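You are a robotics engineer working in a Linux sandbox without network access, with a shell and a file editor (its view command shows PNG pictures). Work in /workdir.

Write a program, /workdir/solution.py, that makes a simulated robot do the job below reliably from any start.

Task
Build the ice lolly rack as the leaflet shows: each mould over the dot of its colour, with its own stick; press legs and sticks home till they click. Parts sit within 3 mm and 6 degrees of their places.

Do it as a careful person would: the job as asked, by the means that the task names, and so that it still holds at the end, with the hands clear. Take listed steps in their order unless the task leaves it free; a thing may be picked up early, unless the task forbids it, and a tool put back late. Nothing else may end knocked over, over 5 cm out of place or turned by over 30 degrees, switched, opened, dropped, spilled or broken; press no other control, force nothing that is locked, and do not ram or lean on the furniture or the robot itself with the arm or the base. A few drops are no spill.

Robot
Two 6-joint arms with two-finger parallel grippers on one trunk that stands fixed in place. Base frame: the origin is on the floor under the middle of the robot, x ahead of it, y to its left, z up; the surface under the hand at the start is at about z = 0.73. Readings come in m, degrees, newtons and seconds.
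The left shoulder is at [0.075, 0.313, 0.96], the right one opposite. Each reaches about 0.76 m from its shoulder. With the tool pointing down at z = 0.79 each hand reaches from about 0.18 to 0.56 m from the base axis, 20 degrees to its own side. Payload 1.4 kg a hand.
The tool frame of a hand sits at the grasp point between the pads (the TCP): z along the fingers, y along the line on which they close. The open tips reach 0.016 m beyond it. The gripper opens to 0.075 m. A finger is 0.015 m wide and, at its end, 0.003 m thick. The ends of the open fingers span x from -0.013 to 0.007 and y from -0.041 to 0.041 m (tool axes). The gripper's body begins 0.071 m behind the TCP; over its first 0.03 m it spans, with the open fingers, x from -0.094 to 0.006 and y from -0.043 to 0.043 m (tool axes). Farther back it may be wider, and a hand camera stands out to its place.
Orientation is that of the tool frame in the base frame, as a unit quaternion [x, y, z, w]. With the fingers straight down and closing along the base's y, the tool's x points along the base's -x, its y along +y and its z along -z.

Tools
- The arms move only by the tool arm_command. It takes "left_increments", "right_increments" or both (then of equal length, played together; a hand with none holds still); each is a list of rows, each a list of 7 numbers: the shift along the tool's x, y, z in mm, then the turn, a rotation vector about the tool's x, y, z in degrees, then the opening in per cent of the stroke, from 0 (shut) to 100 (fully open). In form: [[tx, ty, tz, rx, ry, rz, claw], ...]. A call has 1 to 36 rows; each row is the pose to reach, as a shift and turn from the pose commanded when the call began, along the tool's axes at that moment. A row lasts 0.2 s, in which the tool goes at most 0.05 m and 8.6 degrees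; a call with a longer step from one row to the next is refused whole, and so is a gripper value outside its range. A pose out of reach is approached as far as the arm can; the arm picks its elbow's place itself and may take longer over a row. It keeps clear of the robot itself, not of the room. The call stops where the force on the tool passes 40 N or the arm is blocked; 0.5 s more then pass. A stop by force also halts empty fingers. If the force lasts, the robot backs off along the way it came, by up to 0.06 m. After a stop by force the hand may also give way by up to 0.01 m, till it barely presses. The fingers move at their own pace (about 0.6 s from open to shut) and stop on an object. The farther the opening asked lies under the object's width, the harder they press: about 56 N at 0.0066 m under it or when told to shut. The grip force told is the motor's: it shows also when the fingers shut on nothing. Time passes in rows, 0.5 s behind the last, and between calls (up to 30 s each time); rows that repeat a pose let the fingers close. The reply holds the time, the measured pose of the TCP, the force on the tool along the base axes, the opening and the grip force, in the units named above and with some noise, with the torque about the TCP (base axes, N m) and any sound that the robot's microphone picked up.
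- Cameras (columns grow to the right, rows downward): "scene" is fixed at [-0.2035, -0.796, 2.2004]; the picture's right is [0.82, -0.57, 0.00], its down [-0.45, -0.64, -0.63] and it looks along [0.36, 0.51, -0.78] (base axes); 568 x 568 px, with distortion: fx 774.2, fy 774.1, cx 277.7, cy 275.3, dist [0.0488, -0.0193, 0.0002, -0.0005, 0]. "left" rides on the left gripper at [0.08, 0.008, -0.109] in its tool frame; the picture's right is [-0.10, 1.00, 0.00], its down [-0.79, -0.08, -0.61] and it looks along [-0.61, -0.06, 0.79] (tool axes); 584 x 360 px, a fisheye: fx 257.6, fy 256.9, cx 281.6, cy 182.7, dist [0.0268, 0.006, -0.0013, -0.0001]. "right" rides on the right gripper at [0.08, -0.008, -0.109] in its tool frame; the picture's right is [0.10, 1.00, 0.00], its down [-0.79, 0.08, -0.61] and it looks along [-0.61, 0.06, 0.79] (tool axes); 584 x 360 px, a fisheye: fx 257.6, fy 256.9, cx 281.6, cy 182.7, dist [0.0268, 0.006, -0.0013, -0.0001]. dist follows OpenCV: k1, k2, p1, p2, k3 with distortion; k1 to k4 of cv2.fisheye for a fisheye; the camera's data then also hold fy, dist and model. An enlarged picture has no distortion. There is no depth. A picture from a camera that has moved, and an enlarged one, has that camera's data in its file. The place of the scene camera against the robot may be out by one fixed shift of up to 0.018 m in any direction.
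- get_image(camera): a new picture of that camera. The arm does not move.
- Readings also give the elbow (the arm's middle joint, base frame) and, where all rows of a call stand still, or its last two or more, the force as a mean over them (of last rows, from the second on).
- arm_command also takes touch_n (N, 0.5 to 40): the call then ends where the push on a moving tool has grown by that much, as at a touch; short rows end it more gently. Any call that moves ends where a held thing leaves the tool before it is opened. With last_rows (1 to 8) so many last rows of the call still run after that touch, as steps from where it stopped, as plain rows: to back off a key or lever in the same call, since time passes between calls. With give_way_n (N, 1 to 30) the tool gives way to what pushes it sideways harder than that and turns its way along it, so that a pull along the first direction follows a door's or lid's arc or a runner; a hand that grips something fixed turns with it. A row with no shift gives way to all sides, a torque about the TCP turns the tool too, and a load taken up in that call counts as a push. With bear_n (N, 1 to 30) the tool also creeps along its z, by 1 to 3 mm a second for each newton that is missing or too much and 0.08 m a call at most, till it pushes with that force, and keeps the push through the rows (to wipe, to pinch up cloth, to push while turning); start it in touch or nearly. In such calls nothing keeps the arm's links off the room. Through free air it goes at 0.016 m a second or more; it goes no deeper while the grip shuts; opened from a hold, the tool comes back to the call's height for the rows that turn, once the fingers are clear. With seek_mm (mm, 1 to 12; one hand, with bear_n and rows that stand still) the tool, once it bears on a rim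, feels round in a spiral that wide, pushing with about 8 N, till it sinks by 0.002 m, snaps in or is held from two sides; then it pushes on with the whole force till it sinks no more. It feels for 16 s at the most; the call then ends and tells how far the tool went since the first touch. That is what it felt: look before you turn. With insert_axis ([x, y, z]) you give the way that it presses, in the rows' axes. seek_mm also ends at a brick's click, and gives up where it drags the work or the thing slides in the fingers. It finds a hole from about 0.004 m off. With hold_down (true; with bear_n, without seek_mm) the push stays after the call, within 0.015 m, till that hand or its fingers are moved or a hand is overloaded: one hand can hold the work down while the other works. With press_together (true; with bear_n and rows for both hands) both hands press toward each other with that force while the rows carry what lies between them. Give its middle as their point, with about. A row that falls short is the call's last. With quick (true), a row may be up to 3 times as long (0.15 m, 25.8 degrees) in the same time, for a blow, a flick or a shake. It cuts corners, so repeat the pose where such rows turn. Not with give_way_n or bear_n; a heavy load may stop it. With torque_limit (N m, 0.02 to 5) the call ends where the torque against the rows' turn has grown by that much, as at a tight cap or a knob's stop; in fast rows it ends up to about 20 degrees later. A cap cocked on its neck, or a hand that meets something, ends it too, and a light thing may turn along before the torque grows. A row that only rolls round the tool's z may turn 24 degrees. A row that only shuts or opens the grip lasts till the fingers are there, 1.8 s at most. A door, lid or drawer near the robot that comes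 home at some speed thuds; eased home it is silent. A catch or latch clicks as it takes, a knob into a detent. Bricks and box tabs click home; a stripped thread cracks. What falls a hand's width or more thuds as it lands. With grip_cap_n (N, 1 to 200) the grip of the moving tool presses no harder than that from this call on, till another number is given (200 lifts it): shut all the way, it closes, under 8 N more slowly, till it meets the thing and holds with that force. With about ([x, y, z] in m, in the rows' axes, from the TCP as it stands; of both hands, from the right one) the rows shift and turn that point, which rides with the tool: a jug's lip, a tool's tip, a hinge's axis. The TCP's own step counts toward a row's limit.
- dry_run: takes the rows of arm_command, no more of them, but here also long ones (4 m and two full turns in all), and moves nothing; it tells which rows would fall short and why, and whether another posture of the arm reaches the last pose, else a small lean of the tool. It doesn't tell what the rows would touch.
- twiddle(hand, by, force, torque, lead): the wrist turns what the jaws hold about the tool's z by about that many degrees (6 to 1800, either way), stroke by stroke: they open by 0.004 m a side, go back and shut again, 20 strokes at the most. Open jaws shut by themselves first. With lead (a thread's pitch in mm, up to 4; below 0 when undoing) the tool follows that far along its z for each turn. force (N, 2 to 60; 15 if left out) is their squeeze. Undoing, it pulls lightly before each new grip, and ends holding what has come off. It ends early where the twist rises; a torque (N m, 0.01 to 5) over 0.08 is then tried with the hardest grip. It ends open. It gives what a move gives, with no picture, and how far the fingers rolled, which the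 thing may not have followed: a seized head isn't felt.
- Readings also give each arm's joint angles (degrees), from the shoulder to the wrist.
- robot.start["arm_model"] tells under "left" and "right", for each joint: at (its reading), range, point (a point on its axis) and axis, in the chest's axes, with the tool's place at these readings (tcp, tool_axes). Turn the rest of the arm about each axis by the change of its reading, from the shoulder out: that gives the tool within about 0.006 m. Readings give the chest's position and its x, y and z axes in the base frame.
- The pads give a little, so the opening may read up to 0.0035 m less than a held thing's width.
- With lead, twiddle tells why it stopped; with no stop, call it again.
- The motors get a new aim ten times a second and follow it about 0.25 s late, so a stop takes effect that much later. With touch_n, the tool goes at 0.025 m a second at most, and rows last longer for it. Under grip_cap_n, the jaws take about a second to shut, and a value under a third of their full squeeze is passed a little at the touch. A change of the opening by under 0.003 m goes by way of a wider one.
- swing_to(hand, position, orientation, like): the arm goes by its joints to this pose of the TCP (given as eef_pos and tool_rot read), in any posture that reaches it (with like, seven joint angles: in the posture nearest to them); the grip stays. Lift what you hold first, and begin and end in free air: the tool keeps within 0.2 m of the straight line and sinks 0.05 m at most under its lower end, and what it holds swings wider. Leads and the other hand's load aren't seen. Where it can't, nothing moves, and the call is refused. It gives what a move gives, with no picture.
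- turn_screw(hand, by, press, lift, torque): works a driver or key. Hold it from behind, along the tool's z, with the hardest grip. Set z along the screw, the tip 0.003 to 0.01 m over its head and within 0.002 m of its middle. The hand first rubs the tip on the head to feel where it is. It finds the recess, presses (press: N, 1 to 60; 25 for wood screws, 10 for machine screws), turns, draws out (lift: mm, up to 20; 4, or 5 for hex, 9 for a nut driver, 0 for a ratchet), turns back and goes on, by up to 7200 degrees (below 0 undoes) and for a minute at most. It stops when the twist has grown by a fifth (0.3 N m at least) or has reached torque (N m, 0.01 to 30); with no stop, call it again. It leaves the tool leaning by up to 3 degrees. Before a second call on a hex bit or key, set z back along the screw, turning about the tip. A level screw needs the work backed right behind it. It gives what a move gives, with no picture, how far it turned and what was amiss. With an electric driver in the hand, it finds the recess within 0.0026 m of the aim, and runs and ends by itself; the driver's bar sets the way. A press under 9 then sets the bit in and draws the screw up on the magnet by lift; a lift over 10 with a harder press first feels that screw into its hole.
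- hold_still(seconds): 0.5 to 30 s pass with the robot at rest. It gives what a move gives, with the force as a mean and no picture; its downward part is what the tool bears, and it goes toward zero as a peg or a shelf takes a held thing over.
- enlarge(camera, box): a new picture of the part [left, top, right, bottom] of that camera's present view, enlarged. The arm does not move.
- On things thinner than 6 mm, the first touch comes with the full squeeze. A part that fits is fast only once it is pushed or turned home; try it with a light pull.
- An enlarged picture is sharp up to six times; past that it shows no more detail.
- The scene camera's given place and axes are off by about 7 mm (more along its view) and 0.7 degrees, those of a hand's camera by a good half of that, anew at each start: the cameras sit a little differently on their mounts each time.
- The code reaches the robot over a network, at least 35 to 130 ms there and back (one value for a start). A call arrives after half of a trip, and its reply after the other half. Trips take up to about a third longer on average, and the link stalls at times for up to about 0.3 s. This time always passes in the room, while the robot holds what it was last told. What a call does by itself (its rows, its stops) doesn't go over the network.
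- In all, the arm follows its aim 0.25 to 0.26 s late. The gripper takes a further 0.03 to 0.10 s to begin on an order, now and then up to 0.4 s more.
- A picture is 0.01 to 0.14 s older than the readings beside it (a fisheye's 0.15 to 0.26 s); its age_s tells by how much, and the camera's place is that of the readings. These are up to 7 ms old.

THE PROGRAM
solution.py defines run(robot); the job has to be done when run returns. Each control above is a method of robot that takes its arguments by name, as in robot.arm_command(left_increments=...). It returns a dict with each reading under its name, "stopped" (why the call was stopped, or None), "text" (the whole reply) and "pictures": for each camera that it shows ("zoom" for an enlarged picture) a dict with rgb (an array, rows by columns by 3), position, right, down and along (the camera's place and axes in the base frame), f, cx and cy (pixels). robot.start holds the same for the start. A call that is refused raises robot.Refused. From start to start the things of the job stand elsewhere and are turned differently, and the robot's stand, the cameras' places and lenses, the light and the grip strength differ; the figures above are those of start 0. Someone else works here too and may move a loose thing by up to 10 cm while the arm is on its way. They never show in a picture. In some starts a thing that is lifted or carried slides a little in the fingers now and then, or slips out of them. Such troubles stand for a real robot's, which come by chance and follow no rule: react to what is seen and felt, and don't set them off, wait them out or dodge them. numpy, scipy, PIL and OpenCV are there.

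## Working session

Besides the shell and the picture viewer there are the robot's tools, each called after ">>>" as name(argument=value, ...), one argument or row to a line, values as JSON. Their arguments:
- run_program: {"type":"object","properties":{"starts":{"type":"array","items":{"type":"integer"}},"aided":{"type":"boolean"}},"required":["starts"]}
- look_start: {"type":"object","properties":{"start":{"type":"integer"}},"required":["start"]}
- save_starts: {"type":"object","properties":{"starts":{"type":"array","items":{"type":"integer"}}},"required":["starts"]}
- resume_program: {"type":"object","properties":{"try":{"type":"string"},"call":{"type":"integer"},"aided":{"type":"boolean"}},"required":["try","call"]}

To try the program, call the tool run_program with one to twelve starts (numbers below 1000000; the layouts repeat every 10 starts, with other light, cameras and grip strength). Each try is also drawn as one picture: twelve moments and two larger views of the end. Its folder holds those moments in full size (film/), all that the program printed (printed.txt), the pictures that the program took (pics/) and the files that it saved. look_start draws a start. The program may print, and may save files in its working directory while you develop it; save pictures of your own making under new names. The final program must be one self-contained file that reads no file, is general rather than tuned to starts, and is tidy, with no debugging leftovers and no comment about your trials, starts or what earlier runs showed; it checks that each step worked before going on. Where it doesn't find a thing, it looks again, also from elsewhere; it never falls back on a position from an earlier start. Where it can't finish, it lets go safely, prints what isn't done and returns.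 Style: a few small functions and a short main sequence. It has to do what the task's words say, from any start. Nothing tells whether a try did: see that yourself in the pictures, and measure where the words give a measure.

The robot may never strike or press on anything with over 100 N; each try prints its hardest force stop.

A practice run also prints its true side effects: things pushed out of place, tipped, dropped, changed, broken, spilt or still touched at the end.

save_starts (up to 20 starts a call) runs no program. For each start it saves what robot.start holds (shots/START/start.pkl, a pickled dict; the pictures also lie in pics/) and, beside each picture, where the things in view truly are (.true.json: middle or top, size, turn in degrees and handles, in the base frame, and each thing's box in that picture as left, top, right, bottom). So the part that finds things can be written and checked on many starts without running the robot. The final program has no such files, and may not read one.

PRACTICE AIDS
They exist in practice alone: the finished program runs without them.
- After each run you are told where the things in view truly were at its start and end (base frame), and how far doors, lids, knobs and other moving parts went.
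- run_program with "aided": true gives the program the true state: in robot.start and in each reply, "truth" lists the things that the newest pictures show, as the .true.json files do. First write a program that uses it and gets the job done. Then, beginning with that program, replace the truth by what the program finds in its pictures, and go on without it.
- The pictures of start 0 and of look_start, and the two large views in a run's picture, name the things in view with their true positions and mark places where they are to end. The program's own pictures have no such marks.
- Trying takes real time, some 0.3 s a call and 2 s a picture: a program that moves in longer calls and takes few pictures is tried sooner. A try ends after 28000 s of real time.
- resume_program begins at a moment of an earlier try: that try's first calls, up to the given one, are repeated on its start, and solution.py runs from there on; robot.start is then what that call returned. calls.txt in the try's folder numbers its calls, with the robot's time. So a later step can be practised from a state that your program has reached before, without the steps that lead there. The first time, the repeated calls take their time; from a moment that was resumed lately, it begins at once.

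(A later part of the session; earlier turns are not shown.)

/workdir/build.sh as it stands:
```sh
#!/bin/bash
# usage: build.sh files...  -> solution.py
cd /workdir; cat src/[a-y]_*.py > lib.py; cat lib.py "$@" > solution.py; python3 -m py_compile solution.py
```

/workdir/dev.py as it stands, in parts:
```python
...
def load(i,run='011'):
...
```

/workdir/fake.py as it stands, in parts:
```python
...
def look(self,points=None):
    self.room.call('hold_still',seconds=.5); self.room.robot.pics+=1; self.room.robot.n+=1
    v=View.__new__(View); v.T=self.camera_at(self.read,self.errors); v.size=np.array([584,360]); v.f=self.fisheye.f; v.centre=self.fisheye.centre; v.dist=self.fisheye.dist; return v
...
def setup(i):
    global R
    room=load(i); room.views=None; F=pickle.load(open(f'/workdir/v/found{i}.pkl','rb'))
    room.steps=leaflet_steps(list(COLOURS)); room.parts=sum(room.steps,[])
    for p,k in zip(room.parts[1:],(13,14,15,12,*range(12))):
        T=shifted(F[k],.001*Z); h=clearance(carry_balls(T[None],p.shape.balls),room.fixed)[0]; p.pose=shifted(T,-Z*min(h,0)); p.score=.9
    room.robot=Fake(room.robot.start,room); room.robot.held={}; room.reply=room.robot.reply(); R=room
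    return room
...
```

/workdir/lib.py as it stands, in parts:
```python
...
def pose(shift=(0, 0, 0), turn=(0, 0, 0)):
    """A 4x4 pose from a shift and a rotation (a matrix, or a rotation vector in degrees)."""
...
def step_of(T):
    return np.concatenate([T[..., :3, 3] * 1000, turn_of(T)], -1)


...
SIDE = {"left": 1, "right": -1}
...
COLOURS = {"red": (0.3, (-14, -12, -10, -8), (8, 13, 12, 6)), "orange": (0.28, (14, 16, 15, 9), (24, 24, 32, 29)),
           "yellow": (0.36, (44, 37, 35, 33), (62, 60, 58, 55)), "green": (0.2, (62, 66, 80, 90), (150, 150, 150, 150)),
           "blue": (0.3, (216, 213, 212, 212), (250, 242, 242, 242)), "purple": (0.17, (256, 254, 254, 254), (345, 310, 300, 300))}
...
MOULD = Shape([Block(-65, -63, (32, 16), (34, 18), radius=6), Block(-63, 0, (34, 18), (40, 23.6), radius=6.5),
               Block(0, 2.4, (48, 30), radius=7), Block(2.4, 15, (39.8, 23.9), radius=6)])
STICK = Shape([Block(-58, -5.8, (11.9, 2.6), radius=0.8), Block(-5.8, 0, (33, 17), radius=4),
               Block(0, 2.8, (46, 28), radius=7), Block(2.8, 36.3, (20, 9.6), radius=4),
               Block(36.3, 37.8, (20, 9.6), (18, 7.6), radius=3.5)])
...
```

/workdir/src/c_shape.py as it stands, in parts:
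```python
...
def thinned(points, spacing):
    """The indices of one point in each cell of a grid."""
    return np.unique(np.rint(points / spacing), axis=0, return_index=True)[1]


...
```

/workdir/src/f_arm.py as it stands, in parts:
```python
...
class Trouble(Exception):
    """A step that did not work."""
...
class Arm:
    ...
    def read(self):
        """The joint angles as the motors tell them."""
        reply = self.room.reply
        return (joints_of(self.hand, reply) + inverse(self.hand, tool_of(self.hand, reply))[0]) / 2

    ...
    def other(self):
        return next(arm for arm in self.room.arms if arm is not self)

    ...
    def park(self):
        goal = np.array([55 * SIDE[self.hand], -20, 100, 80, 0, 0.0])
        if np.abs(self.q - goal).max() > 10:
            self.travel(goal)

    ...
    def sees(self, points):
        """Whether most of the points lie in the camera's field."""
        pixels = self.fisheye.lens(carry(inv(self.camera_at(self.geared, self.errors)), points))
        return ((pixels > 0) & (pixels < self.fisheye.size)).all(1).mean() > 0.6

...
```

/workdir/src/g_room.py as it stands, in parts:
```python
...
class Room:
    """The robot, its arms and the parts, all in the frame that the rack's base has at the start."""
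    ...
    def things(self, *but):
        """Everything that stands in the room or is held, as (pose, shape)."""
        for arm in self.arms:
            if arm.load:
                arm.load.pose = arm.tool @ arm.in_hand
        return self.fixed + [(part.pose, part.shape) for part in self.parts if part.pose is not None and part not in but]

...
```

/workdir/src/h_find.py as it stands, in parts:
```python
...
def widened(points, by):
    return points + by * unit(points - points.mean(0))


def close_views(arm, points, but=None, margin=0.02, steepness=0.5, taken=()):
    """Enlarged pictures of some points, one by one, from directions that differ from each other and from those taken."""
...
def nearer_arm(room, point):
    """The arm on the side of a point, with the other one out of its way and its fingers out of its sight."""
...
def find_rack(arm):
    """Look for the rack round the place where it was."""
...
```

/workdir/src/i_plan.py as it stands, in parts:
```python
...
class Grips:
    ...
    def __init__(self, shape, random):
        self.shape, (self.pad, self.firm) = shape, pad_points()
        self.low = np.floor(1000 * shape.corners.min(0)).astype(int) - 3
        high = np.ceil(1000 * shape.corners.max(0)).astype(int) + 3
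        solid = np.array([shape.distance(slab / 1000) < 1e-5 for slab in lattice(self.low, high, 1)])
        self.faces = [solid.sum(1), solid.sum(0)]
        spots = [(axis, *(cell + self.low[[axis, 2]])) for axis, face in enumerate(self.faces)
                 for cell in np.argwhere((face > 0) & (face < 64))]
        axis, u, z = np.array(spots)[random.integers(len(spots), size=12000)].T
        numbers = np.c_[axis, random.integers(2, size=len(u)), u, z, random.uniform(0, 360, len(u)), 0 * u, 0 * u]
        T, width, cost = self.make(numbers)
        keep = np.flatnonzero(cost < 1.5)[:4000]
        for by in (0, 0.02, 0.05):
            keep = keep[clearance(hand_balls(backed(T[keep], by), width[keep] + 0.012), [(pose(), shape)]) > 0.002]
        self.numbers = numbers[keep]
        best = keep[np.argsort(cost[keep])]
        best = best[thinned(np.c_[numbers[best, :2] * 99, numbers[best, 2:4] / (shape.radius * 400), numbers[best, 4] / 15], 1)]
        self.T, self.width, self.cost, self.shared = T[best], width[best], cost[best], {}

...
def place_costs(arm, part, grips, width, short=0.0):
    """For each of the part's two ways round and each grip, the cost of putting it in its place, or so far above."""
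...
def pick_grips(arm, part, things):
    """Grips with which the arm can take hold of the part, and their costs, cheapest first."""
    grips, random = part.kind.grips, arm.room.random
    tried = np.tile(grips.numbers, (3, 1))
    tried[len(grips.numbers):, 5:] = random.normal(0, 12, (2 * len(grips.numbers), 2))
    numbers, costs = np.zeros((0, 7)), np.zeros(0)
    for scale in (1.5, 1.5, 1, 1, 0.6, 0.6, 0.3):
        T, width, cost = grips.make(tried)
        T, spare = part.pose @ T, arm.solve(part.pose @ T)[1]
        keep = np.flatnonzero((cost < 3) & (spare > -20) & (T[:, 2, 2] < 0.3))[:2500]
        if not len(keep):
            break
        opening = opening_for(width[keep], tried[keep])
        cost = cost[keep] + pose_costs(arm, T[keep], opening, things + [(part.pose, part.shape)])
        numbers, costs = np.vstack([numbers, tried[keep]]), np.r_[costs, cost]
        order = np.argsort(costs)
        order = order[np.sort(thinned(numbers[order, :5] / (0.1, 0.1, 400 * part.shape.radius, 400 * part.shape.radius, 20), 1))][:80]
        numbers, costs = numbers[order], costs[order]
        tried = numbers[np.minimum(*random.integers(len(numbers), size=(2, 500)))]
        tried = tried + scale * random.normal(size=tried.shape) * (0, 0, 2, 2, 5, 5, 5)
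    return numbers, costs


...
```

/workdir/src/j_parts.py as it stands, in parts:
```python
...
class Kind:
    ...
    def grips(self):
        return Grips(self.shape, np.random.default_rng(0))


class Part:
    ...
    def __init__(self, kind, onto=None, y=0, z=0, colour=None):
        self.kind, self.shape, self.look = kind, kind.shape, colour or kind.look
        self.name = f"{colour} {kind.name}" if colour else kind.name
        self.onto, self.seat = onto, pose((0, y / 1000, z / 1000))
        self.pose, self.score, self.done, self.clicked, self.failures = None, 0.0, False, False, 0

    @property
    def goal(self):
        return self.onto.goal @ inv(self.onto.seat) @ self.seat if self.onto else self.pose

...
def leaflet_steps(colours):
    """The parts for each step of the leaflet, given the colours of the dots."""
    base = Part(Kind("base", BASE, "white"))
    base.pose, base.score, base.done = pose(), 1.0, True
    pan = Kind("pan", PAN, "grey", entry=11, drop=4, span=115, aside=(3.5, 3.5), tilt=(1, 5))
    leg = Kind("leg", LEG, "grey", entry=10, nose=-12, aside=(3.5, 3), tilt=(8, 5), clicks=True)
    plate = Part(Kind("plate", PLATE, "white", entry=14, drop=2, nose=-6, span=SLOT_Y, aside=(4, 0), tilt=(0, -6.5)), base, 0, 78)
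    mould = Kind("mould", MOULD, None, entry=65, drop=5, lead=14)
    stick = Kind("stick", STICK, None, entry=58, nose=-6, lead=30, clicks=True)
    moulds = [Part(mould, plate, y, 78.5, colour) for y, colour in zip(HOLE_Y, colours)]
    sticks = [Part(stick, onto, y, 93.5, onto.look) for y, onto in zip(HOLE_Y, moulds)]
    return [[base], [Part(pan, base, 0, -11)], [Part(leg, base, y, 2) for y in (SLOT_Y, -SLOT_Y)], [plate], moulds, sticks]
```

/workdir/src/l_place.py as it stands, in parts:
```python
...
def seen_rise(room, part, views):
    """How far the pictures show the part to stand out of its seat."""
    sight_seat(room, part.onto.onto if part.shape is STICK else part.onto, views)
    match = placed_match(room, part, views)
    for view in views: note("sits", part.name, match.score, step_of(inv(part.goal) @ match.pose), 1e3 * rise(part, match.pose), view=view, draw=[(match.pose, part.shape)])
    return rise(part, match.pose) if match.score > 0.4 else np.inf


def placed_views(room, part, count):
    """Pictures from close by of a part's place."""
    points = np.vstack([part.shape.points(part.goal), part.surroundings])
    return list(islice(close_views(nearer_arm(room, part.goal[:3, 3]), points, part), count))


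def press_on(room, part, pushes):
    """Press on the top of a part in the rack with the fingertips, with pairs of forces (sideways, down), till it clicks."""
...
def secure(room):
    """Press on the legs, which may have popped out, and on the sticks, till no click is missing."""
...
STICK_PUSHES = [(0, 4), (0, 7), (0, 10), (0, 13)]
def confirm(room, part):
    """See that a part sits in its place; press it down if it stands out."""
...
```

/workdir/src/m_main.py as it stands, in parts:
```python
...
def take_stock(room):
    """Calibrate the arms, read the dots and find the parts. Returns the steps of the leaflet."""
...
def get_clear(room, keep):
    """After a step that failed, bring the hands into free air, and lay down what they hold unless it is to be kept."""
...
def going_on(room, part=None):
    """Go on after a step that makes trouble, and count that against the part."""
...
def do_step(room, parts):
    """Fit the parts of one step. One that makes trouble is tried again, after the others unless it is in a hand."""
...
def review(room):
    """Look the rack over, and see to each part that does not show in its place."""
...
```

```bash
cd /workdir; cat src/l_place* src/m_main* exp/devlog.py exp/b70.py
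```

```text
# ---------------------------------------------------------------- putting a part in its place

CORNERS = np.array([(1, 1), (-1, -1), (1, -1), (-1, 1)])
LEVEL = X + Y


def held_at(arm, shift, turn=(0, 0, 0)):
    """The tool's pose with the load's nose shifted from its place, and the load turned about the nose."""
    nose = arm.load.kind.nose
    return arm.load.goal @ pose(nose + shift, turn) @ pose(-nose) @ inv(arm.in_hand)


def offset(arm, y=0.0):
    """How far the load's nose, or a point beside it, is from its place."""
    point = arm.load.kind.nose + y * Y
    return carry(inv(arm.load.goal) @ arm.tool @ arm.in_hand, point) - point


def height(arm):
    """How far the higher end of the load is above its place."""
    return max(offset(arm, side * arm.load.kind.span)[2] for side in (1, -1))


def push(arm, T, force, rows):
    arm.push(T, carry(arm.in_hand, arm.load.kind.nose), arm.load.goal[:3, :3] @ force, rows)


def raised(arm, level):
    """The tool's pose with the load lifted straight up till its nose is at least that far above its place."""
    return shifted(arm.tool, max(level - offset(arm)[2], 0) * Z)


def leaning(kind, corner):
    """The shift and the turn with which a part starts toward a corner of its seat."""
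    return np.r_[-kind.aside * corner, 0], np.r_[kind.tilt * corner[::-1] * (-1, 1), 0]


def easy_corners(arm):
    """The corners of the seat, those first toward which the arm tilts the load most easily."""
    kind, poses = arm.load.kind, []
    for corner in CORNERS:
        aside, turn = leaning(kind, corner)
        poses += [held_at(arm, aside + level * Z, turn) for level in (kind.entry, kind.entry + 0.008)]
    return CORNERS[np.argsort(pose_costs(arm, np.array(poses), arm.width, arm.room.things(arm.load)).reshape(4, 2).sum(1))]


def line_up(arm):
    """Hold the load over its place and measure both. Tells if the load is about where it was thought to be."""
    room, part, before = arm.room, arm.load, arm.in_hand
    q, spare = arm.solve(held_at(arm, (part.kind.entry + 0.022) * Z))
    if clearance(arm.balls(q)[None], [], arm.other.balls(), 0.04)[0] < 0.035:
        arm.other.park()
    arm.travel(q)
    views = watch(arm, 0.0012, part.surroundings)
    if not sight_seat(room, part.onto, views):
        views += islice(close_views(arm.other, part.surroundings, part.onto, 0.04, 0.4, views), 2)
        if not sight_seat(room, part.onto, views):
            find_rack(arm.other)
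            raise Trouble(f"the {part.onto.name} is no longer where it was")
    arm.in_hand = inv(arm.tool) @ held_match(arm, views).pose
    note("in hand", step_of(arm.in_hand @ inv(before)))
    if held_costs(arm)[0] > 13:
        raise Trouble(f"the {part.name} has slid in the fingers")
    return length(part.shape.points(arm.in_hand) - part.shape.points(before)).max() < 0.015


def lower_in(arm):
    """Let the load's thin end down into its seat. Tells if nothing was in the way."""
    kind = arm.load.kind
    above = held_at(arm, (kind.entry + 0.007) * Z)
    arm.trace([raised(arm, kind.entry + 0.007), above], 0.006)
    arm.settle(above, 0.0012)
    arm.trace([held_at(arm, (kind.entry - 0.014) * Z)], 0.004)
    show("entered", arm)
    if height(arm) > kind.entry - 0.005:
        return False
    arm.trace([held_at(arm, kind.lead * Z)], 0.007)
    show("lowered", arm)
    return height(arm) < kind.lead + 0.012


def feel_in(arm, corner, tap):
    """Set the tilted load down beside its place, draw it across till it sinks, and right it. Tells if it is in."""
    kind = arm.load.kind
    aside, turn = leaning(kind, corner)
    over = held_at(arm, aside + tap + (kind.entry + 0.005) * Z, turn)
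    arm.trace([raised(arm, kind.entry + 0.005), over], 0.006)
    arm.settle(over, 0.0006)
    show("over", arm)
    arm.trace([shifted(over, -0.008 * Z)], 0.0025)
    show("low", arm)
    for share in (1, 0, -0.6, -1.2, -1.8):
        for _ in range(3):
            now, aim, before = offset(arm), share * aside + tap, height(arm)
            push(arm, held_at(arm, aim + (now[2] - 0.0015) * Z, turn), 250 * (aim - now) * LEVEL - 2.2 * Z, 3)
            show("feel %g" % share, arm)
            if not 0.6 * kind.entry < height(arm) < before - 0.001:
                break
        if height(arm) < 0.6 * kind.entry:
            break
    push(arm, held_at(arm, offset(arm) - 0.0015 * Z), -2.2 * Z, 6)
    show("upright", arm)
    return height(arm) < 0.6 * kind.entry


def press_home(arm, force, most):
    """Push the load straight down, the harder the more it sticks, till it is down or has clicked there."""
    room, part = arm.room, arm.load
    while force < most and length(offset(arm) * LEVEL) < 0.008 and height(arm) > (-0.005 if part.kind.clicks else 0.0025):
        before, snaps, clicked = height(arm), room.snaps, part.clicked
        push(arm, held_at(arm, max(offset(arm)[2] - 0.007, -0.001) * Z), -force * Z, 4)
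        show("press %g" % force, arm)
        part.clicked |= part.kind.clicks and room.snaps > snaps and height(arm) < 0.003
        if clicked or part.clicked and room.missing_clicks <= 0:
            break
        force += 1.6 * (before - height(arm) < 0.003)


def put_in(arm):
    """Bring the load into its place and let go of it there."""
    room, part, kind = arm.room, arm.load, arm.load.kind
    arm.in_hand, part.clicked = arm.in_hand @ HALF_TURNS[held_costs(arm).argmin()], False
    for attempt in range(4):
        if not line_up(arm):
            continue
        dump(room, "above " + part.name)
        if kind.lead:
            part.done = lower_in(arm)
            if part.done and kind.clicks:
                press_home(arm, 1, 13)
        else:
            missing, corner = room.missing_clicks, easy_corners(arm)[attempt % 2]
            part.done = any(feel_in(arm, corner, tap * Y) or kind.clicks and room.missing_clicks < missing for tap in (0, 0.0012, -0.0012))
            part.clicked = kind.clicks and room.missing_clicks <= missing
            if part.done and not part.clicked:
                press_home(arm, 3, 10 if kind.clicks else 7)
                part.done = part.clicked or height(arm) < kind.drop + 0.003
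        if kind.clicks or not kind.lead:
            push(arm, arm.tool, -1.0 * Z, 5)
            show("relaxed", arm)
        if part.done:
            return let_go(arm)
        arm.trace([raised(arm, kind.entry + 0.02)], 0.006)
    raise Trouble(f"the {part.name} does not go into its place")


# ---------------------------------------------------------------- checking and pressing what is in the rack

def placed_match(room, part, views):
    """The best match for a part in its place, or on the way into it."""
    starts = [shifted(part.goal, level * Z) for level in np.arange(0, part.kind.entry / 2 + 0.007, 0.006)]
    return best_fit(part.shape, part.look, starts, views, [3] * 6, room.things(part), (0.005,), 0.72)


def rise(part, T):
    """How far a part at the pose T stands out of its seat; infinite if it is not in the seat at all."""
    moves = part.shape.points(T) - min((part.shape.points(part.goal @ turn) for turn in HALF_TURNS),
                                       key=lambda points: length(points - part.shape.points(T)).max())
    inside = length(moves * LEVEL).max() < 0.012 and np.abs(moves[:, 2]).max() < part.kind.entry - 0.003
    return np.abs(moves[:, 2].mean()) + 0.3 * np.ptp(moves[:, 2]) if inside else np.inf


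def seen_rise(room, part, views):
    """How far the pictures show the part to stand out of its seat."""
    sight_seat(room, part.onto.onto if part.shape is STICK else part.onto, views)
    match = placed_match(room, part, views)
    for view in views: note("sits", part.name, match.score, step_of(inv(part.goal) @ match.pose), 1e3 * rise(part, match.pose), view=view, draw=[(match.pose, part.shape)])
    return rise(part, match.pose) if match.score > 0.4 else np.inf


def placed_views(room, part, count):
    """Pictures from close by of a part's place."""
    points = np.vstack([part.shape.points(part.goal), part.surroundings])
    return list(islice(close_views(nearer_arm(room, part.goal[:3, 3]), points, part), count))


def press_on(room, part, pushes):
    """Press on the top of a part in the rack with the fingertips, with pairs of forces (sideways, down), till it clicks."""
    top = part.shape.corners[:, 2].max() * Z + (0.019 * X if part.shape is MOULD else 0)
    seen, snaps = placed_match(room, part, placed_views(room, part, 2)), room.snaps
    spot, goal = carry(seen.pose if seen.score > 0.5 else part.goal, top), carry(part.goal, top)
    arm, T = touch(room, spot)
    for side, down in pushes:
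        for _ in range(5):
            tip = carry(arm.tool, FINGERTIP)
            if room.snaps > snaps and (part.shape is LEG or room.missing_clicks <= 0) or length((tip - spot) * LEVEL) > 0.012:
                break
            arm.push(shifted(T, (goal - spot) * LEVEL + (max(tip[2] - 0.004, goal[2]) - spot[2]) * Z), FINGERTIP, side * Y - down * Z, 4)
            note("  press on", part.name, side, down, (carry(arm.tool, FINGERTIP) - goal) * 1e3, room.missing_clicks)
            if carry(arm.tool, FINGERTIP)[2] > tip[2] - 0.003:
                break
    part.clicked |= room.snaps > snaps
    lift_off(arm)


def secure(room):
    """Press on the legs, which may have popped out, and on the sticks, till no click is missing."""
    legs, sticks = ([part for part in room.parts if part.done and part.shape is shape] for shape in (LEG, STICK))
    light, hard = [(0, 3), (0, 6)], [(0, 4), (0, 8), (1.5, 6), (-1.5, 6)]
    unsure = [(part, STICK_PUSHES) for part in sticks if not part.clicked]
    rounds = [[(leg, light) for leg in legs], unsure, [(leg, hard) for leg in legs],
              [(leg, hard) for leg in legs], [(part, STICK_PUSHES) for part in sticks], 2 * [(leg, hard) for leg in legs]]
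    for part, pushes in chain(*rounds):
        if room.missing_clicks > 0:
            with going_on(room):
                press_on(room, part, pushes)


STICK_PUSHES = [(0, 4), (0, 7), (0, 10), (0, 13)]


def confirm(room, part):
    """See that a part sits in its place; press it down if it stands out."""
    points = widened(np.vstack([part.shape.points(part.goal), part.surroundings]), 0.015)
    out = seen_rise(room, part, [arm.look(points) for arm in room.arms if arm.sees(points)])
    for attempt in range(3):
        if out < 0.0028:
            return
        if attempt == 1 and out < np.inf:
            press_on(room, part, STICK_PUSHES if part.shape is STICK else [(0, 2), (0, 5)])
        elif attempt == 1:
            find_rack(nearer_arm(room, part.goal[:3, 3]))
        out = seen_rise(room, part, placed_views(room, part, 3))
    if out >= 0.0028:
        part.done = part.shape is STICK and out < np.inf
        raise Trouble(f"the {part.name} does not sit in its place")


# ---------------------------------------------------------------- the job

def take_stock(room):
    """Calibrate the arms, read the dots and find the parts. Returns the steps of the leaflet."""
    find_base(room)
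    views = []
    for arm in room.arms:
        calibrate_arm(arm)
        views += survey(arm)
    steps = leaflet_steps(dot_colours(views))
    room.fixed, room.parts = GROUND + WOODWORK + PALE_THINGS, sum(steps, [])
    find_parts(room, views)
    note([(part.name, round(float(part.score), 2)) for part in room.parts])
    dump(room, "surveyed")
    return steps


def bring(room, part):
    """Take a part from wherever it is to its place, and see that it sits there."""
    arm = next((arm for arm in room.arms if arm.load is part), None)
    if arm is None:
        locate(room, part)
        part.done = rise(part, part.pose) < (np.inf if part.shape is STICK else 0.0025)
    if not part.done:
        arm = arm or fetch(room, part)
        dump(room, "held " + part.name)
        put_in(ready_hand(arm))
    part.pose = part.goal
    confirm(room, part)
    dump(room, "done " + part.name)


def get_clear(room, keep):
    """After a step that failed, bring the hands into free air, and lay down what they hold unless it is to be kept."""
    for arm in sorted(room.arms, key=lambda arm: arm.load is not None):
        with contextlib.suppress(Trouble):
            if arm.load and (arm.load.done or arm.other.load):
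                let_go(arm)
            elif arm.room_for(arm.q[None], 0.02)[0] < 0.012:
                withdraw(arm)
            if arm.load and not keep:
                put_down(arm)


@contextlib.contextmanager
def going_on(room, part=None):
    """Go on after a step that makes trouble, and count that against the part."""
    try:
        yield
    except Trouble as trouble:
        print(f"{trouble}.")
        note("TROUBLE", trouble)
        if part:
            part.failures += 1
        get_clear(room, keep=bool(part) and part.failures % 3 > 0)


def do_step(room, parts):
    """Fit the parts of one step. One that makes trouble is tried again, after the others unless it is in a hand."""
    waiting = [part for part in parts if part.onto and part.onto.done and not part.done]
    while waiting:
        part = waiting.pop(0)
        note("=====", part.name, part.failures)
        with going_on(room, part):
            bring(room, part)
        if part.failures < 12 and not part.done:
            waiting.insert(0 if any(arm.load for arm in room.arms) else len(waiting), part)


def review(room):
    """Look the rack over, and see to each part that does not show in its place."""
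    parts = [part for part in room.parts if part.done and part.shape in (PLATE, MOULD, STICK)]
    for arm in room.arms:
        mine = [part for part in parts if part.shape is PLATE or part.seat[1, 3] * SIDE[arm.hand] > 0]
        with going_on(room):
            arm.other.park()
            points = np.vstack([part.shape.points(part.goal) for part in mine])
            points = points[carry(inv(room.parts[0].pose), points)[:, 1] * SIDE[arm.hand] > -0.01]
            views = list(islice(close_views(arm, points, steepness=0.3), 3))
            doubtful = [part for part in mine if seen_rise(room, part, views) > 0.0028]
            for part in doubtful:
                confirm(room, part)


def build(room, steps):
    for step in steps:
        do_step(room, step)
        secure(room)
        if not any(part.done for part in step) or (len(step) < 3 and not all(part.done for part in step)):
            return


def run(robot):
    room = Room(robot)
    with going_on(room):
        steps = take_stock(room)
        for _ in range(2):
            build(room, steps)
            if steps[3][0].done:
                review(room)
            if all(part.done for part in room.parts) and room.missing_clicks <= 0:
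                break
    get_clear(room, keep=False)
    for arm in room.arms:
        with going_on(room):
            arm.park()
    missing = [part.name for part in room.parts if not part.done] if room.parts else ["all parts"]
    print("Not in place: " + ", ".join(missing) + "." if missing else "All parts are in place.")
    if room.missing_clicks > 0:
        print(f"{room.missing_clicks} of the legs and sticks did not click home.")


import pickle, time, traceback, os, json
np.set_printoptions(precision=2,suppress=True,linewidth=170)
BUDGET=[9e9]; _N=[0]; _ROOM=[None]; LOG=open('log.txt','w')
def note(*a,view=None,draw=()):
    f=lambda x: '%.4g'%x if isinstance(x,float) else str(x)
    tag=''
    if view is not None:
        from PIL import Image
        im=view.rgb.copy()
        for T,s in [d for d in draw if d[0] is not None]:
            for p in outline(view,s,T)[1]: cv2.circle(im,tuple(np.rint(p*16).astype(int)),14,(255,0,255),-1,cv2.LINE_AA,4)
        _N[0]+=1; tag='[%03d]'%_N[0]; Image.fromarray(im).save('n%03d.jpg'%_N[0],quality=88)
    r=_ROOM[0]; print('#%d t%.0f r%.0f c%.0f'%(r.robot.n,r.reply['t'],time.time()-r.robot.t0,time.process_time()) if r else '',*map(f,a),tag,file=LOG,flush=True)
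class Logged:
    def __init__(self, robot):
        self._r=robot; self.start=robot.start; self.Refused=robot.Refused; self.n=0; self.t0=time.time(); self.f=open('replies.txt','w'); self.tf=open('truth.jsonl','w')
    def __getattr__(self,name):
        def f(**k):
            if time.time()-self.t0>BUDGET[0]: raise TimeoutError('budget')
            r=getattr(self._r,name)(**k); self.n+=1
            if name in('get_image','enlarge') and r.get('truth'): print(json.dumps([self.n,r['truth']],default=str),file=self.tf,flush=True)
            if 'heard' in r['text']: note('   HEARD',[l for l in r['text'].splitlines() if l.startswith('heard')])
            short={a:(b if not a.endswith('increments') else (len(b),b[-1])) for a,b in k.items()}
            print('##',self.n,name,short,'\n',r['text'] if name not in('get_image','enlarge') else '',file=self.f,flush=True)
            return r
        return f
def show(tag,arm):
    r=arm.room.reply
    note('  ',tag,(offset(arm)*1e3).round(1),'h%.1f'%(height(arm)*1e3),turn_of(inv(arm.load.goal)@arm.tool@arm.in_hand).round(1),r[arm.hand+'_force'],'m%d'%arm.room.missing_clicks)
def dump(room,name):
    d=dict(robot_pose=room.robot_pose,clicks=(room.snaps,room.pops),reply={k:v for k,v in room.reply.items() if k!='pictures'},n=room.robot.n,
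      arms=[dict({k:v for k,v in a.__dict__.items() if k not in('room','load')},load=room.parts.index(a.load) if a.load else None) for a in room.arms],
      parts=[{k:v for k,v in p.__dict__.items() if k not in('kind','shape','onto')} for p in room.parts])
    for a in d['arms']:
        v=copy.copy(a['fisheye']); v.smooth=v.depth=v.rgb=None; v.maps={}; a['fisheye']=v.__dict__
    pickle.dump(d,open('state_%04d_%s.pkl'%(room.robot.n,name.replace(' ','_')),'wb'))
def restore(robot,path):
    d=pickle.load(open(path,'rb'))
    room=Room.__new__(Room); room.robot=robot; room.reply={**d['reply']}; room.random=np.random.default_rng(0); room.snaps,room.pops=d['clicks'] if isinstance(d.get('clicks'),tuple) else (d.get('clicks',0),0); room.robot_pose=d['robot_pose']; robot.n=d['n']
    room.fixed=GROUND+WOODWORK+PALE_THINGS; room.arms=[]; room.steps=leaflet_steps(list(COLOURS)); room.parts=sum(room.steps,[])
    if len(d['parts'])==16:
        for p,s in zip(room.parts[1:],d['parts']): p.pose,p.score=s['pose'],s['score']
    else:
        for p,s in zip(room.parts,d['parts']): p.__dict__.update(s)
    for s in d['arms']:
        a=Arm.__new__(Arm); a.__dict__.update(s); a.room=room; v=View.__new__(View); v.__dict__.update(s['fisheye']); a.fisheye=v; a.load=None if s['load'] is None else room.parts[s['load']]; room.arms.append(a); a.__dict__.setdefault('aim',tool_of(a.hand,room.reply)); a.__dict__.setdefault('in_hand',None); a.__dict__.setdefault('swivel',a.read[0])
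    _ROOM[0]=room
    return room
_run=run; _init=Room.__init__
def _init2(self,robot): _init(self,robot); _ROOM[0]=self
Room.__init__=_init2
def run(robot):
    try: _run(Logged(robot))
    except Exception: traceback.print_exc(file=LOG); LOG.flush(); print('CRASH')
BUDGET[0]=70*60
```

```bash
cd /workdir; cat fake.py; cat lg.sh; cat exp/e10.py; cat dev2.py
```

```text
"""offline kinematic stand-in: perception stubbed, planning real"""
import sys, os, time, pickle, traceback
sys.path.insert(0,'/workdir')
import lib
from dev import *
T0=time.time()
class Fake:
    Refused=RuntimeError
    def __init__(s,start,room): s.start=start; s.room=room; s.n=0; s.t=0; s.aim={h:tool_of(h,start) for h in SIDE}; s.open={h:.075 for h in SIDE}; s.stop={h:0 for h in SIDE}; s.pics=0; s.text=''
    def reply(s):
        r=dict(stopped=None,text=s.text,t=s.t); s.text=''
        for h,T in s.aim.items():
            q,sp=inverse(h,T); sg=-SIDE[h]
            if sp<-2: print('   !!! joint limit',h,q,sp)
            r[h+'_eef_pos']=T[:3,3]; r[h+'_tool_rot']=Rotation.from_matrix(T[:3,:3]).as_quat(); r[h+'_opening']=max(s.open[h],s.stop[h]); r[h+'_force']=np.zeros(3)
            r[h+'_joint angles']=[sg*q[0],q[1],0,q[2],q[3],90+sg*q[4],sg*q[5]]
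        s.n+=1; return r
    def arm_command(s,**k):
        for h in SIDE:
            rows=k.get(h+'_increments')
            if rows:
                P=np.array([np.eye(4)]+[nudge(r[:6]) for r in rows]); far,ang=gap(P[:-1],P[1:])
                assert far.max()<=.05 and ang.max()<=8.6 and len(rows)<=36,(far,ang)
                s.aim[h]=s.aim[h]@P[-1]; s.open[h]=rows[-1][6]/100*.075; s.t+=.2*len(rows)+.65
                if s.open[h]>s.stop[h]+.002 and s.open[h]>0 and getattr(s,'held',{}).get(h): s.stop[h]=0; s.held[h]=False
        return s.reply()
    def hold_still(s,seconds): s.t+=seconds+.15; return s.reply()
def note(*a,view=None,draw=()):
    f=lambda x: '%.4g'%x if isinstance(x,float) else str(x)
    if a[0]=='  press on': R.clicks+=1
    if a[0] in('in hand','watch','onto','pre-grasp','sits','inspect','gripped'): return
    print('#%d t%.0f c%.0f'%(R.robot.n,R.robot.t,time.time()-T0),*map(f,a),flush=True)
def show(tag,arm):
    if tag=='press 3': arm.room.clicks+=arm.load.kind.clicks*(arm.room.random.random()>MISS)
MISS=float(os.environ.get('MISS',0))
lib.note=note; lib.show=show; lib.dump=lambda *a:None
def look(self,points=None):
    self.room.call('hold_still',seconds=.5); self.room.robot.pics+=1; self.room.robot.n+=1
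    v=View.__new__(View); v.T=self.camera_at(self.read,self.errors); v.size=np.array([584,360]); v.f=self.fisheye.f; v.centre=self.fisheye.centre; v.dist=self.fisheye.dist; return v
Arm.look=look
lib.fit=lambda shape,look,T,views,*a,**k:Match(T,.95,np.eye(6)*1e-2 if len(views)>1 else np.eye(6)*9)
lib.guesses=lambda *a,**k:[]
def push(self,T,point,force,rows):
    if force[2]<-2 and self.load: T=held_at(self,np.zeros(3))
    self.follow(np.linspace(self.q,self.solve(T)[0],rows+1)[1:])
Arm.push=push
_grasp=lib.grasp
def grasp(arm,part,grip,width,*a):
    _so=arm.set_opening
    def so(o,**k):
        if o==0: R.robot.stop[arm.hand]=width-.001; R.robot.held[arm.hand]=True
        _so(o,**k)
    arm.set_opening=so
    try: return _grasp(arm,part,grip,width,*a)
    finally: del arm.set_opening
lib.grasp=grasp
def setup(i):
    global R
    room=load(i); room.views=None; F=pickle.load(open(f'/workdir/v/found{i}.pkl','rb'))
    room.steps=leaflet_steps(list(COLOURS)); room.parts=sum(room.steps,[])
    for p,k in zip(room.parts[1:],(13,14,15,12,*range(12))):
        T=shifted(F[k],.001*Z); h=clearance(carry_balls(T[None],p.shape.balls),room.fixed)[0]; p.pose=shifted(T,-Z*min(h,0)); p.score=.9
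    room.robot=Fake(room.robot.start,room); room.robot.held={}; room.reply=room.robot.reply(); R=room
    return room
if __name__=='__main__':
  for i in map(int,sys.argv[1:]):
    room=setup(i); print('LAYOUT',i); T0=time.time()
    try: build(room,room.steps)
    except Exception: traceback.print_exc(file=sys.stdout)
    print('END',i,[p.name for p in room.parts if not p.done],'calls',room.robot.n,'pics',room.robot.pics,'t',round(room.robot.t),'cpu',round(time.time()-T0),flush=True)
#!/bin/bash
# lg.sh run from to : compact log
awk -v a=$2 -v b=$3 '{n=substr($1,2)+0; if(n>=a&&n<=b){$2="";$3="";$4=""; print}}' runs/$1/log.txt | sed -E 's/np.float64//g; s/([0-9]\.[0-9]{2})[0-9]+/\1/g; s/ +/ /g' | awk '{k=$0; sub(/\[[0-9][0-9][0-9]\]$/,"",k); if(k!=p) print; p=k}' | cut -c1-${4:-130}
def _run(robot):
    room=Room(robot); out=[]
    for arm in room.arms:
        arm.other.park()
        for T in (pose((.40,.05*SIDE[arm.hand],.93))@spin(2,-30*SIDE[arm.hand])@POINTING_DOWN, pose((.45,.0,.93))@spin(2,-35*SIDE[arm.hand])@spin(1,-40)@spin(2,50)@POINTING_DOWN):
            q0=arm.solve(T)[0]; arm.follow(arm.sweep(arm.q,q0)); a0=inverse(arm.hand,arm.aim)[0]; rows=[]
            for s in [*np.arange(0,1.01,.125),*np.arange(.875,-1.01,-.125),*np.arange(-.875,.51,.125)]:
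                arm.command(np.array([forward(arm.hand,a0+s)]*2)); rows.append((s,*(inverse(arm.hand,tool_of(arm.hand,room.reply))[0]-a0)))
            out.append((arm.hand,q0,np.array(rows)))
    pickle.dump(out,open('stairs.pkl','wb'))
from dev import *
import lib, io, re, time
exec(open('/workdir/exp/devlog.py').read().split("def restore")[0].replace("LOG=open('log.txt','w')","LOG=sys.stdout"))
exec("def restore"+open('/workdir/exp/devlog.py').read().split("def restore")[1].split("_run=run")[0])
class R0:
    Refused=RuntimeError; n=0; t0=0
def state(run,pat,k=0):
    f=sorted(glob.glob(f'/workdir/runs/{run}/state_*{pat}*.pkl'))[k]; return restore(R0(),f)
```

```bash
cd /workdir; python3 - <<'E'
import re
p='src/m_main.py'; s=open(p).read()
a=s.index('def review'); 
s=s[:a]+'''def review(room):
    """Look the rack over, and see to each part that does not show in its place."""
    for arm in room.arms:
        mine = [part for part in room.parts if part.done and part.shape in (MOULD, STICK) and part.seat[1, 3] * SIDE[arm.hand] > 0]
        doubtful = mine
        with going_on(room):
            if mine:
                arm.other.park()
                views = list(islice(close_views(arm, np.vstack([part.shape.points(part.goal) for part in mine]), steepness=0.3), 3))
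                doubtful = [part for part in mine if seen_rise(room, part, views) > SEATED]
        for part in doubtful:
            with going_on(room):
                confirm(room, part)


def build(room, steps):
    """Go through the leaflet, as far as the parts in place allow."""
    for step in steps:
        do_step(room, step)
        secure(room)
        if not (any if step[0].look in COLOURS else all)(part.done for part in step):
            break
    review(room)


def report(room):
    missing = [part.name for part in room.parts if not (part.done and part.seen_home)] if room.parts else ["all parts"]
    print("Not in place: " + ", ".join(missing) + "." if missing else "All parts are in place.")
    if room.missing_clicks > 0:
        print(f"{room.missing_clicks} of the legs and sticks did not click home.")


def run(robot):
    room = Room(robot)
    with going_on(room):
        steps = take_stock(room)
        build(room, steps)
        if room.missing_clicks > 0 or not all(part.done for part in room.parts):
            build(room, steps)
    get_clear(room, keep=False)
    for arm in room.arms:
        with going_on(room):
            arm.park()
    report(room)
'''
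open(p,'w').write(s)
p='src/l_place.py'; s=open(p).read()
a=s.index('def confirm')
s=s[:a]+'''def confirm(room, part):
    """See that a part sits in its place; press it down if it stands out."""
    points = widened(np.vstack([part.shape.points(part.goal), part.surroundings]), 0.015)
    out = seen_rise(room, part, [arm.look(points) for arm in room.arms if arm.sees(points)])
    for attempt in range(3):
        if out < SEATED:
            break
        if attempt == 1 and out < np.inf:
            press_on(room, part, STICK_PUSHES if part.shape is STICK else [(0, 2), (0, 5)])
        elif attempt == 1:
            find_rack(nearer_arm(room, part.goal[:3, 3]))
        out = seen_rise(room, part, placed_views(room, part, 3))
    part.seen_home = out < SEATED
    if not part.seen_home:
        part.done = (part.shape is STICK and out < np.inf) or any(other.done and other.onto is part for other in room.parts)
        raise Trouble(f"the {part.name} does not sit in its place")
'''
s=s.replace('''LEVEL = X + Y
''','''LEVEL = X + Y
SEATED = 0.0028
''')
open(p,'w').write(s)
p='src/j_parts.py'; s=open(p).read()
s=s.replace('''        self.pose, self.score, self.done, self.clicked, self.failures = None, 0.0, False, False, 0
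''','''        self.pose, self.score, self.failures = None, 0.0, 0
        self.done = self.clicked = self.seen_home = False
''').replace("base.pose, base.score, base.done = pose(), 1.0, True","base.pose, base.score, base.done, base.seen_home = pose(), 1.0, True, True")
open(p,'w').write(s)
p='fake.py'; s=open(p).read()
s=s.replace("R.clicks+=1","R.snaps+=1").replace("if tag=='press 3': arm.room.clicks+=","if tag.startswith('press') and not arm.load.clicked: arm.room.snaps+=").replace("if force[2]<-2 and self.load","if force[2]<-.9 and self.load")
open(p,'w').write(s)
E
./build.sh exp/devlog.py exp/b70.py; export OMP_NUM_THREADS=1; (timeout 550 python3 fake.py 0 8 > v/f_a.txt 2>&1 &) ; timeout 550 python3 fake.py 5 > v/f_b.txt 2>&1; sleep 5; grep -v '^#[0-9]* t[0-9]* c[0-9]* \(try\|own\)' v/f_b.txt | cut -c1-150 | tail -50
```

```text
LAYOUT 5
#1 t0 c0 ===== pan 0
the pan can't be brought into a fitting grip.
#149 t234 c11 TROUBLE the pan can't be brought into a fitting grip
#149 t234 c11 ===== pan 1
#260 t392 c14 ===== leg 0
#302 t451 c19 ===== leg 0
#364 t546 c43 ===== plate 0
#404 t602 c46 ===== red mould 0
#439 t653 c51 ===== orange mould 0
#477 t713 c67 ===== yellow mould 0
#514 t775 c81 ===== green mould 0
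#568 t862 c94 ===== blue mould 0
#605 t917 c97 ===== purple mould 0
#673 t1013 c116 ===== red stick 0
#714 t1085 c129 ===== orange stick 0
#766 t1159 c145 ===== yellow stick 0
#819 t1237 c151 ===== green stick 0
#876 t1326 c157 ===== blue stick 0
#933 t1424 c174 ===== purple stick 0
END 5 [] calls 993 pics 178 t 1517 cpu 181
```

```bash
cd /workdir; head -30 v/f_b.txt | cut -c1-220; sleep 200; grep -v '^#[0-9]* t[0-9]* c[0-9]* \(try\|own\)' v/f_a.txt | cut -c1-200 | tail -60
```

```text
LAYOUT 5
#1 t0 c0 ===== pan 0
#9 t12 c5 try right 11.83 [  1.     0.    28.96  24.68 215.12  -5.14  -5.1 ]
#18 t26 c6 own right 10.61 pass (np.float64(19.61165392798993), np.float64(0.0565), array([ -0.  , -26.61,   8.54,  11.  ,  11.  , -89.51]), array([-111.2 , -177.91,  166.97,   71.26,  -28.01,   -3.53]))
#36 t55 c7 own left 73.21 pass (np.float64(17.450637080383142), np.float64(0.0565), array([   0.  ,   20.26,   23.25, -103.77,  103.77,   38.29]), array([-113.92, -118.86,  310.5 ,   51.51,   81.3 ,  -68.96]))
#55 t84 c7 own right 10.43 pass (np.float64(19.61165392798993), np.float64(0.0565), array([ -0.  , -26.61,   8.54,  11.  ,  11.  , -89.51]), array([-131.8 ,  -51.31,  309.46,   42.43,   85.96,  -50.27]))
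#74 t116 c8 own left 73.06 pass (np.float64(17.46596204566743), np.float64(0.0565), array([   0.  ,   20.26,   23.25, -103.77,  103.77,   38.29]), array([-103.04, -206.45,  235.63,   60.06,   87.06,  -80.35]))
#92 t141 c9 own right 10.46 pass (np.float64(19.61165392798993), np.float64(0.0565), array([ -0.  , -26.61,   8.54,  11.  ,  11.  , -89.51]), array([-108.22,   63.78,  299.77,   47.6 ,   84.24,  -51.01]))
#111 t174 c9 own left 73.12 pass (np.float64(17.45798360426797), np.float64(0.0565), array([   0.  ,   20.26,   23.25, -103.77,  103.77,   38.29]), array([-94.9 , -78.74, 292.  ,  48.91,  93.76, -68.37]))
#129 t201 c10 own right 10.38 pass (np.float64(19.61165392798993), np.float64(0.0565), array([ -0.  , -26.61,   8.54,  11.  ,  11.  , -89.51]), array([-96.03,  -4.34, 260.63,  47.6 ,  84.24, -51.01]))
the pan can't be brought into a fitting grip.
#149 t234 c11 TROUBLE the pan can't be brought into a fitting grip
#149 t234 c11 ===== pan 1
#149 t234 c11 own left 73.1 pass (np.float64(17.460394715463117), np.float64(0.0565), array([   0.  ,   20.26,   23.25, -103.77,  103.77,   38.29]), array([-107.65,   41.71,  236.59,   47.6 ,   84.24,  -51.01]))
#168 t263 c11 own right 10.27 pass (np.float64(19.61165392798993), np.float64(0.0565), array([ -0.  , -26.61,   8.54,  11.  ,  11.  , -89.51]), array([-88.  ,  -7.3 , 297.56,  60.93,  77.64, -55.4 ]))
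#184 t282 c12 own left 73.13 pass (np.float64(17.45463413822497), np.float64(0.0565), array([   0.  ,   20.26,   23.25, -103.77,  103.77,   38.29]), array([ -1.81, -63.76, 197.01,  48.91,  93.76, -68.37]))
#203 t312 c12 own right 10.22 pass (np.float64(19.61165392798993), np.float64(0.0565), array([ -0.  , -26.61,   8.54,  11.  ,  11.  , -89.51]), array([-117.05,   66.3 ,  297.06,   47.6 ,   84.24,  -51.01]))
#221 t343 c13 own left 73.11 pass (np.float64(17.45826604766632), np.float64(0.0565), array([   0.  ,   20.26,   23.25, -103.77,  103.77,   38.29]), array([-30.79, 195.15, 194.92,  38.29,  85.68, -36.04]))
#237 t362 c14 own right 2.343 pass None
#260 t392 c14 ===== leg 0
#269 t407 c18 try left 0.4199 [  1.     1.    -0.77  26.46 170.07   0.07  -3.81]
#278 t420 c18 own left 0.03562 pass None
#302 t451 c19 ===== leg 0
#311 t467 c40 try left 2.437 [  1.     0.     0.88  44.19 370.03   0.1   -3.53]
#321 t483 c40 own left 84.81 pass (np.float64(2.0537672810037675), np.float64(0.0085), array([   1.47,   -0.  ,   46.94, -178.64,   -0.  ,   22.1 ]), array([-107.24,   -1.72,  140.32,   41.11, -107.74,  114.5 ]))
#339 t510 c41 own right 0.02441 pass None
#364 t546 c43 ===== plate 0
#372 t559 c46 try right 0.5523 [  1.     0.    -0.64  -4.18 164.17   2.03   2.52]
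#382 t575 c46 own right 0.05783 pass None
#404 t602 c46 ===== red mould 0
LAYOUT 0
#1 t0 c0 ===== pan 0
#43 t65 c6 ===== leg 0
#87 t133 c11 ===== leg 0
#131 t200 c15 ===== plate 0
#171 t253 c18 ===== red mould 0
#206 t307 c21 ===== orange mould 0
#264 t404 c39 ===== yellow mould 0
#335 t517 c59 ===== green mould 0
#387 t595 c71 ===== blue mould 0
#426 t658 c84 ===== purple mould 0
#462 t712 c87 ===== red stick 0
#517 t794 c109 ===== orange stick 0
neither hand can get at the orange stick.
#524 t806 c111 TROUBLE neither hand can get at the orange stick
#524 t806 c111 ===== yellow stick 0
#562 t867 c115 ===== green stick 0
#617 t951 c128 ===== blue stick 0
#673 t1034 c139 ===== purple stick 0
#728 t1119 c156 ===== orange stick 1
END 0 [] calls 806 pics 147 t 1252 cpu 166
LAYOUT 8
#1 t0 c0 ===== pan 0
#43 t62 c3 ===== leg 0
#85 t122 c8 ===== leg 0
#131 t195 c23 ===== plate 0
#172 t259 c26 ===== red mould 0
#207 t314 c30 ===== orange mould 0
neither hand can get at the orange mould.
#218 t335 c32 TROUBLE neither hand can get at the orange mould
#218 t335 c32 ===== yellow mould 0
#274 t431 c60 ===== green mould 0
#313 t497 c74 ===== blue mould 0
#354 t570 c89 ===== purple mould 0
#406 t649 c100 ===== orange mould 1
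#467 t751 c108 ===== red stick 0
#523 t838 c120 ===== orange stick 0
#580 t925 c131 ===== yellow stick 0
#636 t1011 c148 ===== green stick 0
#693 t1105 c158 ===== blue stick 0
#744 t1191 c183 ===== purple stick 0
END 8 [] calls 807 pics 142 t 1299 cpu 188
```

```bash
cd /workdir; diff old/src_021/i_plan.py src/i_plan.py; grep -n "try\|own" runs/021_start35/log.txt | head -5 | cut -c1-200; cat > t48.py <<'E'
import fake, lib
from fake import *
room=setup(5); part=room.parts[1]; g=part.kind.grips
print(len(g.T), step_of(part.pose))
for arm in room.arms:
  for short in (0,.002,.004):
    c=place_costs(arm,part,g.T,g.width,short).min(0); o=np.argsort(c+g.cost)[:5]
    print(arm.hand,short,(c<10).sum(),np.round(c[o],2),np.round(g.cost[o],2))
  n,c=pick_grips(arm,part,room.things(part)); print(np.round(c[:10],2))
E
OMP_NUM_THREADS=1 python3 t48.py
```

```text
105,106c105,106
< def place_costs(arm, part, grips, width):
<     """For each of the part's two ways round and each grip, the cost of putting it in its place."""
---
> def place_costs(arm, part, grips, width, short=0.0):
>     """For each of the part's two ways round and each grip, the cost of putting it in its place, or so far above."""
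109c109
<         T = part.goal @ turn @ grips
---
>         T = shifted(part.goal @ turn @ grips, short * Z)
116a117,121
> 
> 
> def held_costs(arm):
>     """The cost of putting the load in its place as it is held, for each of its two ways round."""
>     return place_costs(arm, arm.load, inv(arm.in_hand)[None], np.array([arm.width + 0.001]), arm.load.kind.drop)[:, 0]
27:#153 t243 r513 c53 try right 11.77 [  1.     0.    27.65  18.9  211.79  -3.68  -3.67] 
30:#163 t264 r535 c53 own right 11.26 pass (np.float64(19.611653927990155), np.float64(0.0565), array([ -0.  , -26.61,   8.54,  11.  ,  11.  , -89.51]), array([-123.03,  -74.44,  187.98,   95.55,   -2
39:#185 t304 r604 c54 own right 3.304 pass None 
47:#195 t325 r635 c56 own right 13.4 pass (np.float64(19.945300466914873), np.float64(0.0565), array([  0.  ,  59.73,   1.49,  54.2 ,  54.2 , -77.67]), array([-103.96, -105.7 ,  179.8 ,   35.51,   -2.
56:#226 t381 r727 c60 try right 1.792 [  1.     1.    28.09  22.6  190.37   3.3   -0.81] 
188 [   4.29 -425.08  -15.9     0.07    2.25    4.69]
left 0 0 [15.02 16.17 19.26 19.53 20.18] [0.51 0.4  0.66 0.43 0.32]
left 0.002 0 [13.02 14.17 17.26 17.53 18.18] [0.51 0.4  0.66 0.43 0.32]
left 0.004 0 [11.02 12.17 15.26 15.53 16.18] [0.51 0.4  0.66 0.43 0.32]
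[26.4  27.17 28.4  30.44 34.44 39.79 40.24 40.71 41.04 47.47]
right 0 0 [15.02 17.45 17.3  18.15 19.04] [0.51 0.4  0.76 0.78 0.66]
right 0.002 0 [13.02 15.45 15.3  16.15 17.04] [0.51 0.4  0.76 0.78 0.66]
right 0.004 0 [11.02 13.45 13.3  14.15 15.04] [0.51 0.4  0.76 0.78 0.66]
[0.48 0.48 0.5  0.51 0.52 0.53 0.55 0.55 0.57 0.63]
```

```bash
cd /workdir; python3 - <<'E'
p='src/i_plan.py'; s=open(p).read()
s=s.replace('''        best = best[thinned(np.c_[numbers[best, :2] * 99, numbers[best, 2:4] / (shape.radius * 400), numbers[best, 4] / 15], 1)]
''','''        self.cell = np.array([0.1, 0.1, 400 * shape.radius, np.clip(200 * np.ptp(shape.corners[:, 2]), 4, 20), 16])
        best = best[thinned(numbers[best, :5], self.cell)]
''')
s=s.replace('''        order = order[np.sort(thinned(numbers[order, :5] / (0.1, 0.1, 400 * part.shape.radius, 400 * part.shape.radius, 20), 1))][:80]
''','''        order = order[np.sort(thinned(numbers[order, :5], grips.cell))][:80]
''')
open(p,'w').write(s)
E
./build.sh exp/devlog.py exp/b70.py; OMP_NUM_THREADS=1 python3 t48.py;  cat > t49.py <<'E'
import fake, lib
from fake import *
for i in range(10):
  room=setup(i); print(i)
  try: build(room,room.steps[:2])
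  except Exception: traceback.print_exc(file=sys.stdout)
print([(p.name,len(p.kind.grips.T)) for p in room.parts[1:6]+room.parts[-1:]])
E
OMP_NUM_THREADS=1 python3 t49.py | cut -c1-150
```

```text
826 [   4.29 -425.08  -15.9     0.07    2.25    4.69]
left 0 19 [0.57 0.68 0.87 1.21 1.23] [0.56 0.73 0.66 0.46 0.57]
left 0.002 29 [0.36 0.58 0.59 0.35 0.43] [0.56 0.47 0.46 0.73 0.66]
left 0.004 41 [0.36 0.46 0.31 0.42 0.24] [0.47 0.37 0.56 0.46 0.66]
[23.92 25.81 26.57 27.02 28.09 28.33 29.59 29.82 31.25 32.25]
right 0 22 [0.57 0.69 0.87 1.21 1.23] [0.56 0.73 0.66 0.46 0.57]
right 0.002 36 [0.4  0.59 0.58 0.43 0.36] [0.56 0.46 0.47 0.66 0.73]
right 0.004 49 [0.33 0.46 0.25 0.35 0.46] [0.47 0.37 0.66 0.56 0.46]
[0.47 0.48 0.49 0.49 0.49 0.51 0.52 0.52 0.54 0.54]
0
#1 t0 c0 ===== pan 0
#9 t12 c3 try right 1.984 [  1.     0.    -2.    21.   146.38  -0.78  -0.89]
#19 t28 c3 own right 0.3765 pass None
1
#1 t0 c4 ===== pan 0
#9 t11 c6 try right 1.667 [  1.     1.     1.54  21.46 150.79   1.83   1.58]
#18 t25 c6 own right 0.5668 pass None
2
#1 t0 c7 ===== pan 0
#9 t11 c9 try right 1.526 [  1.     1.    11.26  20.97 173.45  -2.13  -2.54]
#18 t24 c9 own right 0.3697 pass None
3
#1 t0 c10 ===== pan 0
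#9 t12 c21 try left 2.207 [  1.     0.   -18.01  22.2  137.08  -6.27   7.41]
#21 t35 c22 own left 0.3942 pass None
4
#1 t0 c22 ===== pan 0
#9 t11 c24 try right 2.407 [  1.     0.    13.13  22.21 202.44  -1.9    1.68]
#18 t24 c25 own right 1.18 pass None
5
#1 t0 c25 ===== pan 0
#9 t12 c36 try right 5.834 [  1.     1.   -16.94   7.35 222.54   1.49   3.82]
#18 t26 c36 own right 18.7 pass (np.float64(5.291308326894886), np.float64(0.0565), array([ 0.  , 36.53, 12.96,  2.39, -2.39, 89.98]), array([ -93.43,
#35 t53 c40 own left 85.37 pass (np.float64(3.0476925956493446), np.float64(0.0565), array([  -0.  ,   -5.75,   31.9 , -118.87,  118.87,   16.41]), ar
#52 t78 c40 own right 0.3384 pass None
6
#1 t0 c41 ===== pan 0
#10 t13 c43 try right 1.387 [  1.     0.    -3.37  20.94 183.68   3.36   3.94]
#19 t25 c43 own right 0.2348 pass None
7
#1 t0 c44 ===== pan 0
#9 t13 c55 try right 4.634 [  1.     0.    -6.78  13.6  202.96  -1.43  -0.59]
#18 t27 c55 own right 13.15 pass (np.float64(4.2007602265971), np.float64(0.0565), array([  -0.  ,  -84.73,   28.47, -106.45, -106.45,  -34.91]), arra
#37 t59 c56 own left 0.7547 pass None
8
#1 t0 c57 ===== pan 0
#10 t15 c59 try right 1.553 [  1.     1.    -1.32  21.19 197.58   1.52  -2.03]
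#19 t28 c60 own right 0.2472 pass None
9
#1 t0 c60 ===== pan 0
#9 t11 c68 try right 1.464 [  1.     1.    -3.26  21.24 173.29   5.71  -7.06]
#18 t24 c68 own right 0.1701 pass None
[('pan', 826), ('leg', 852), ('leg', 852), ('plate', 341), ('red mould', 1017), ('purple stick', 654)]
```

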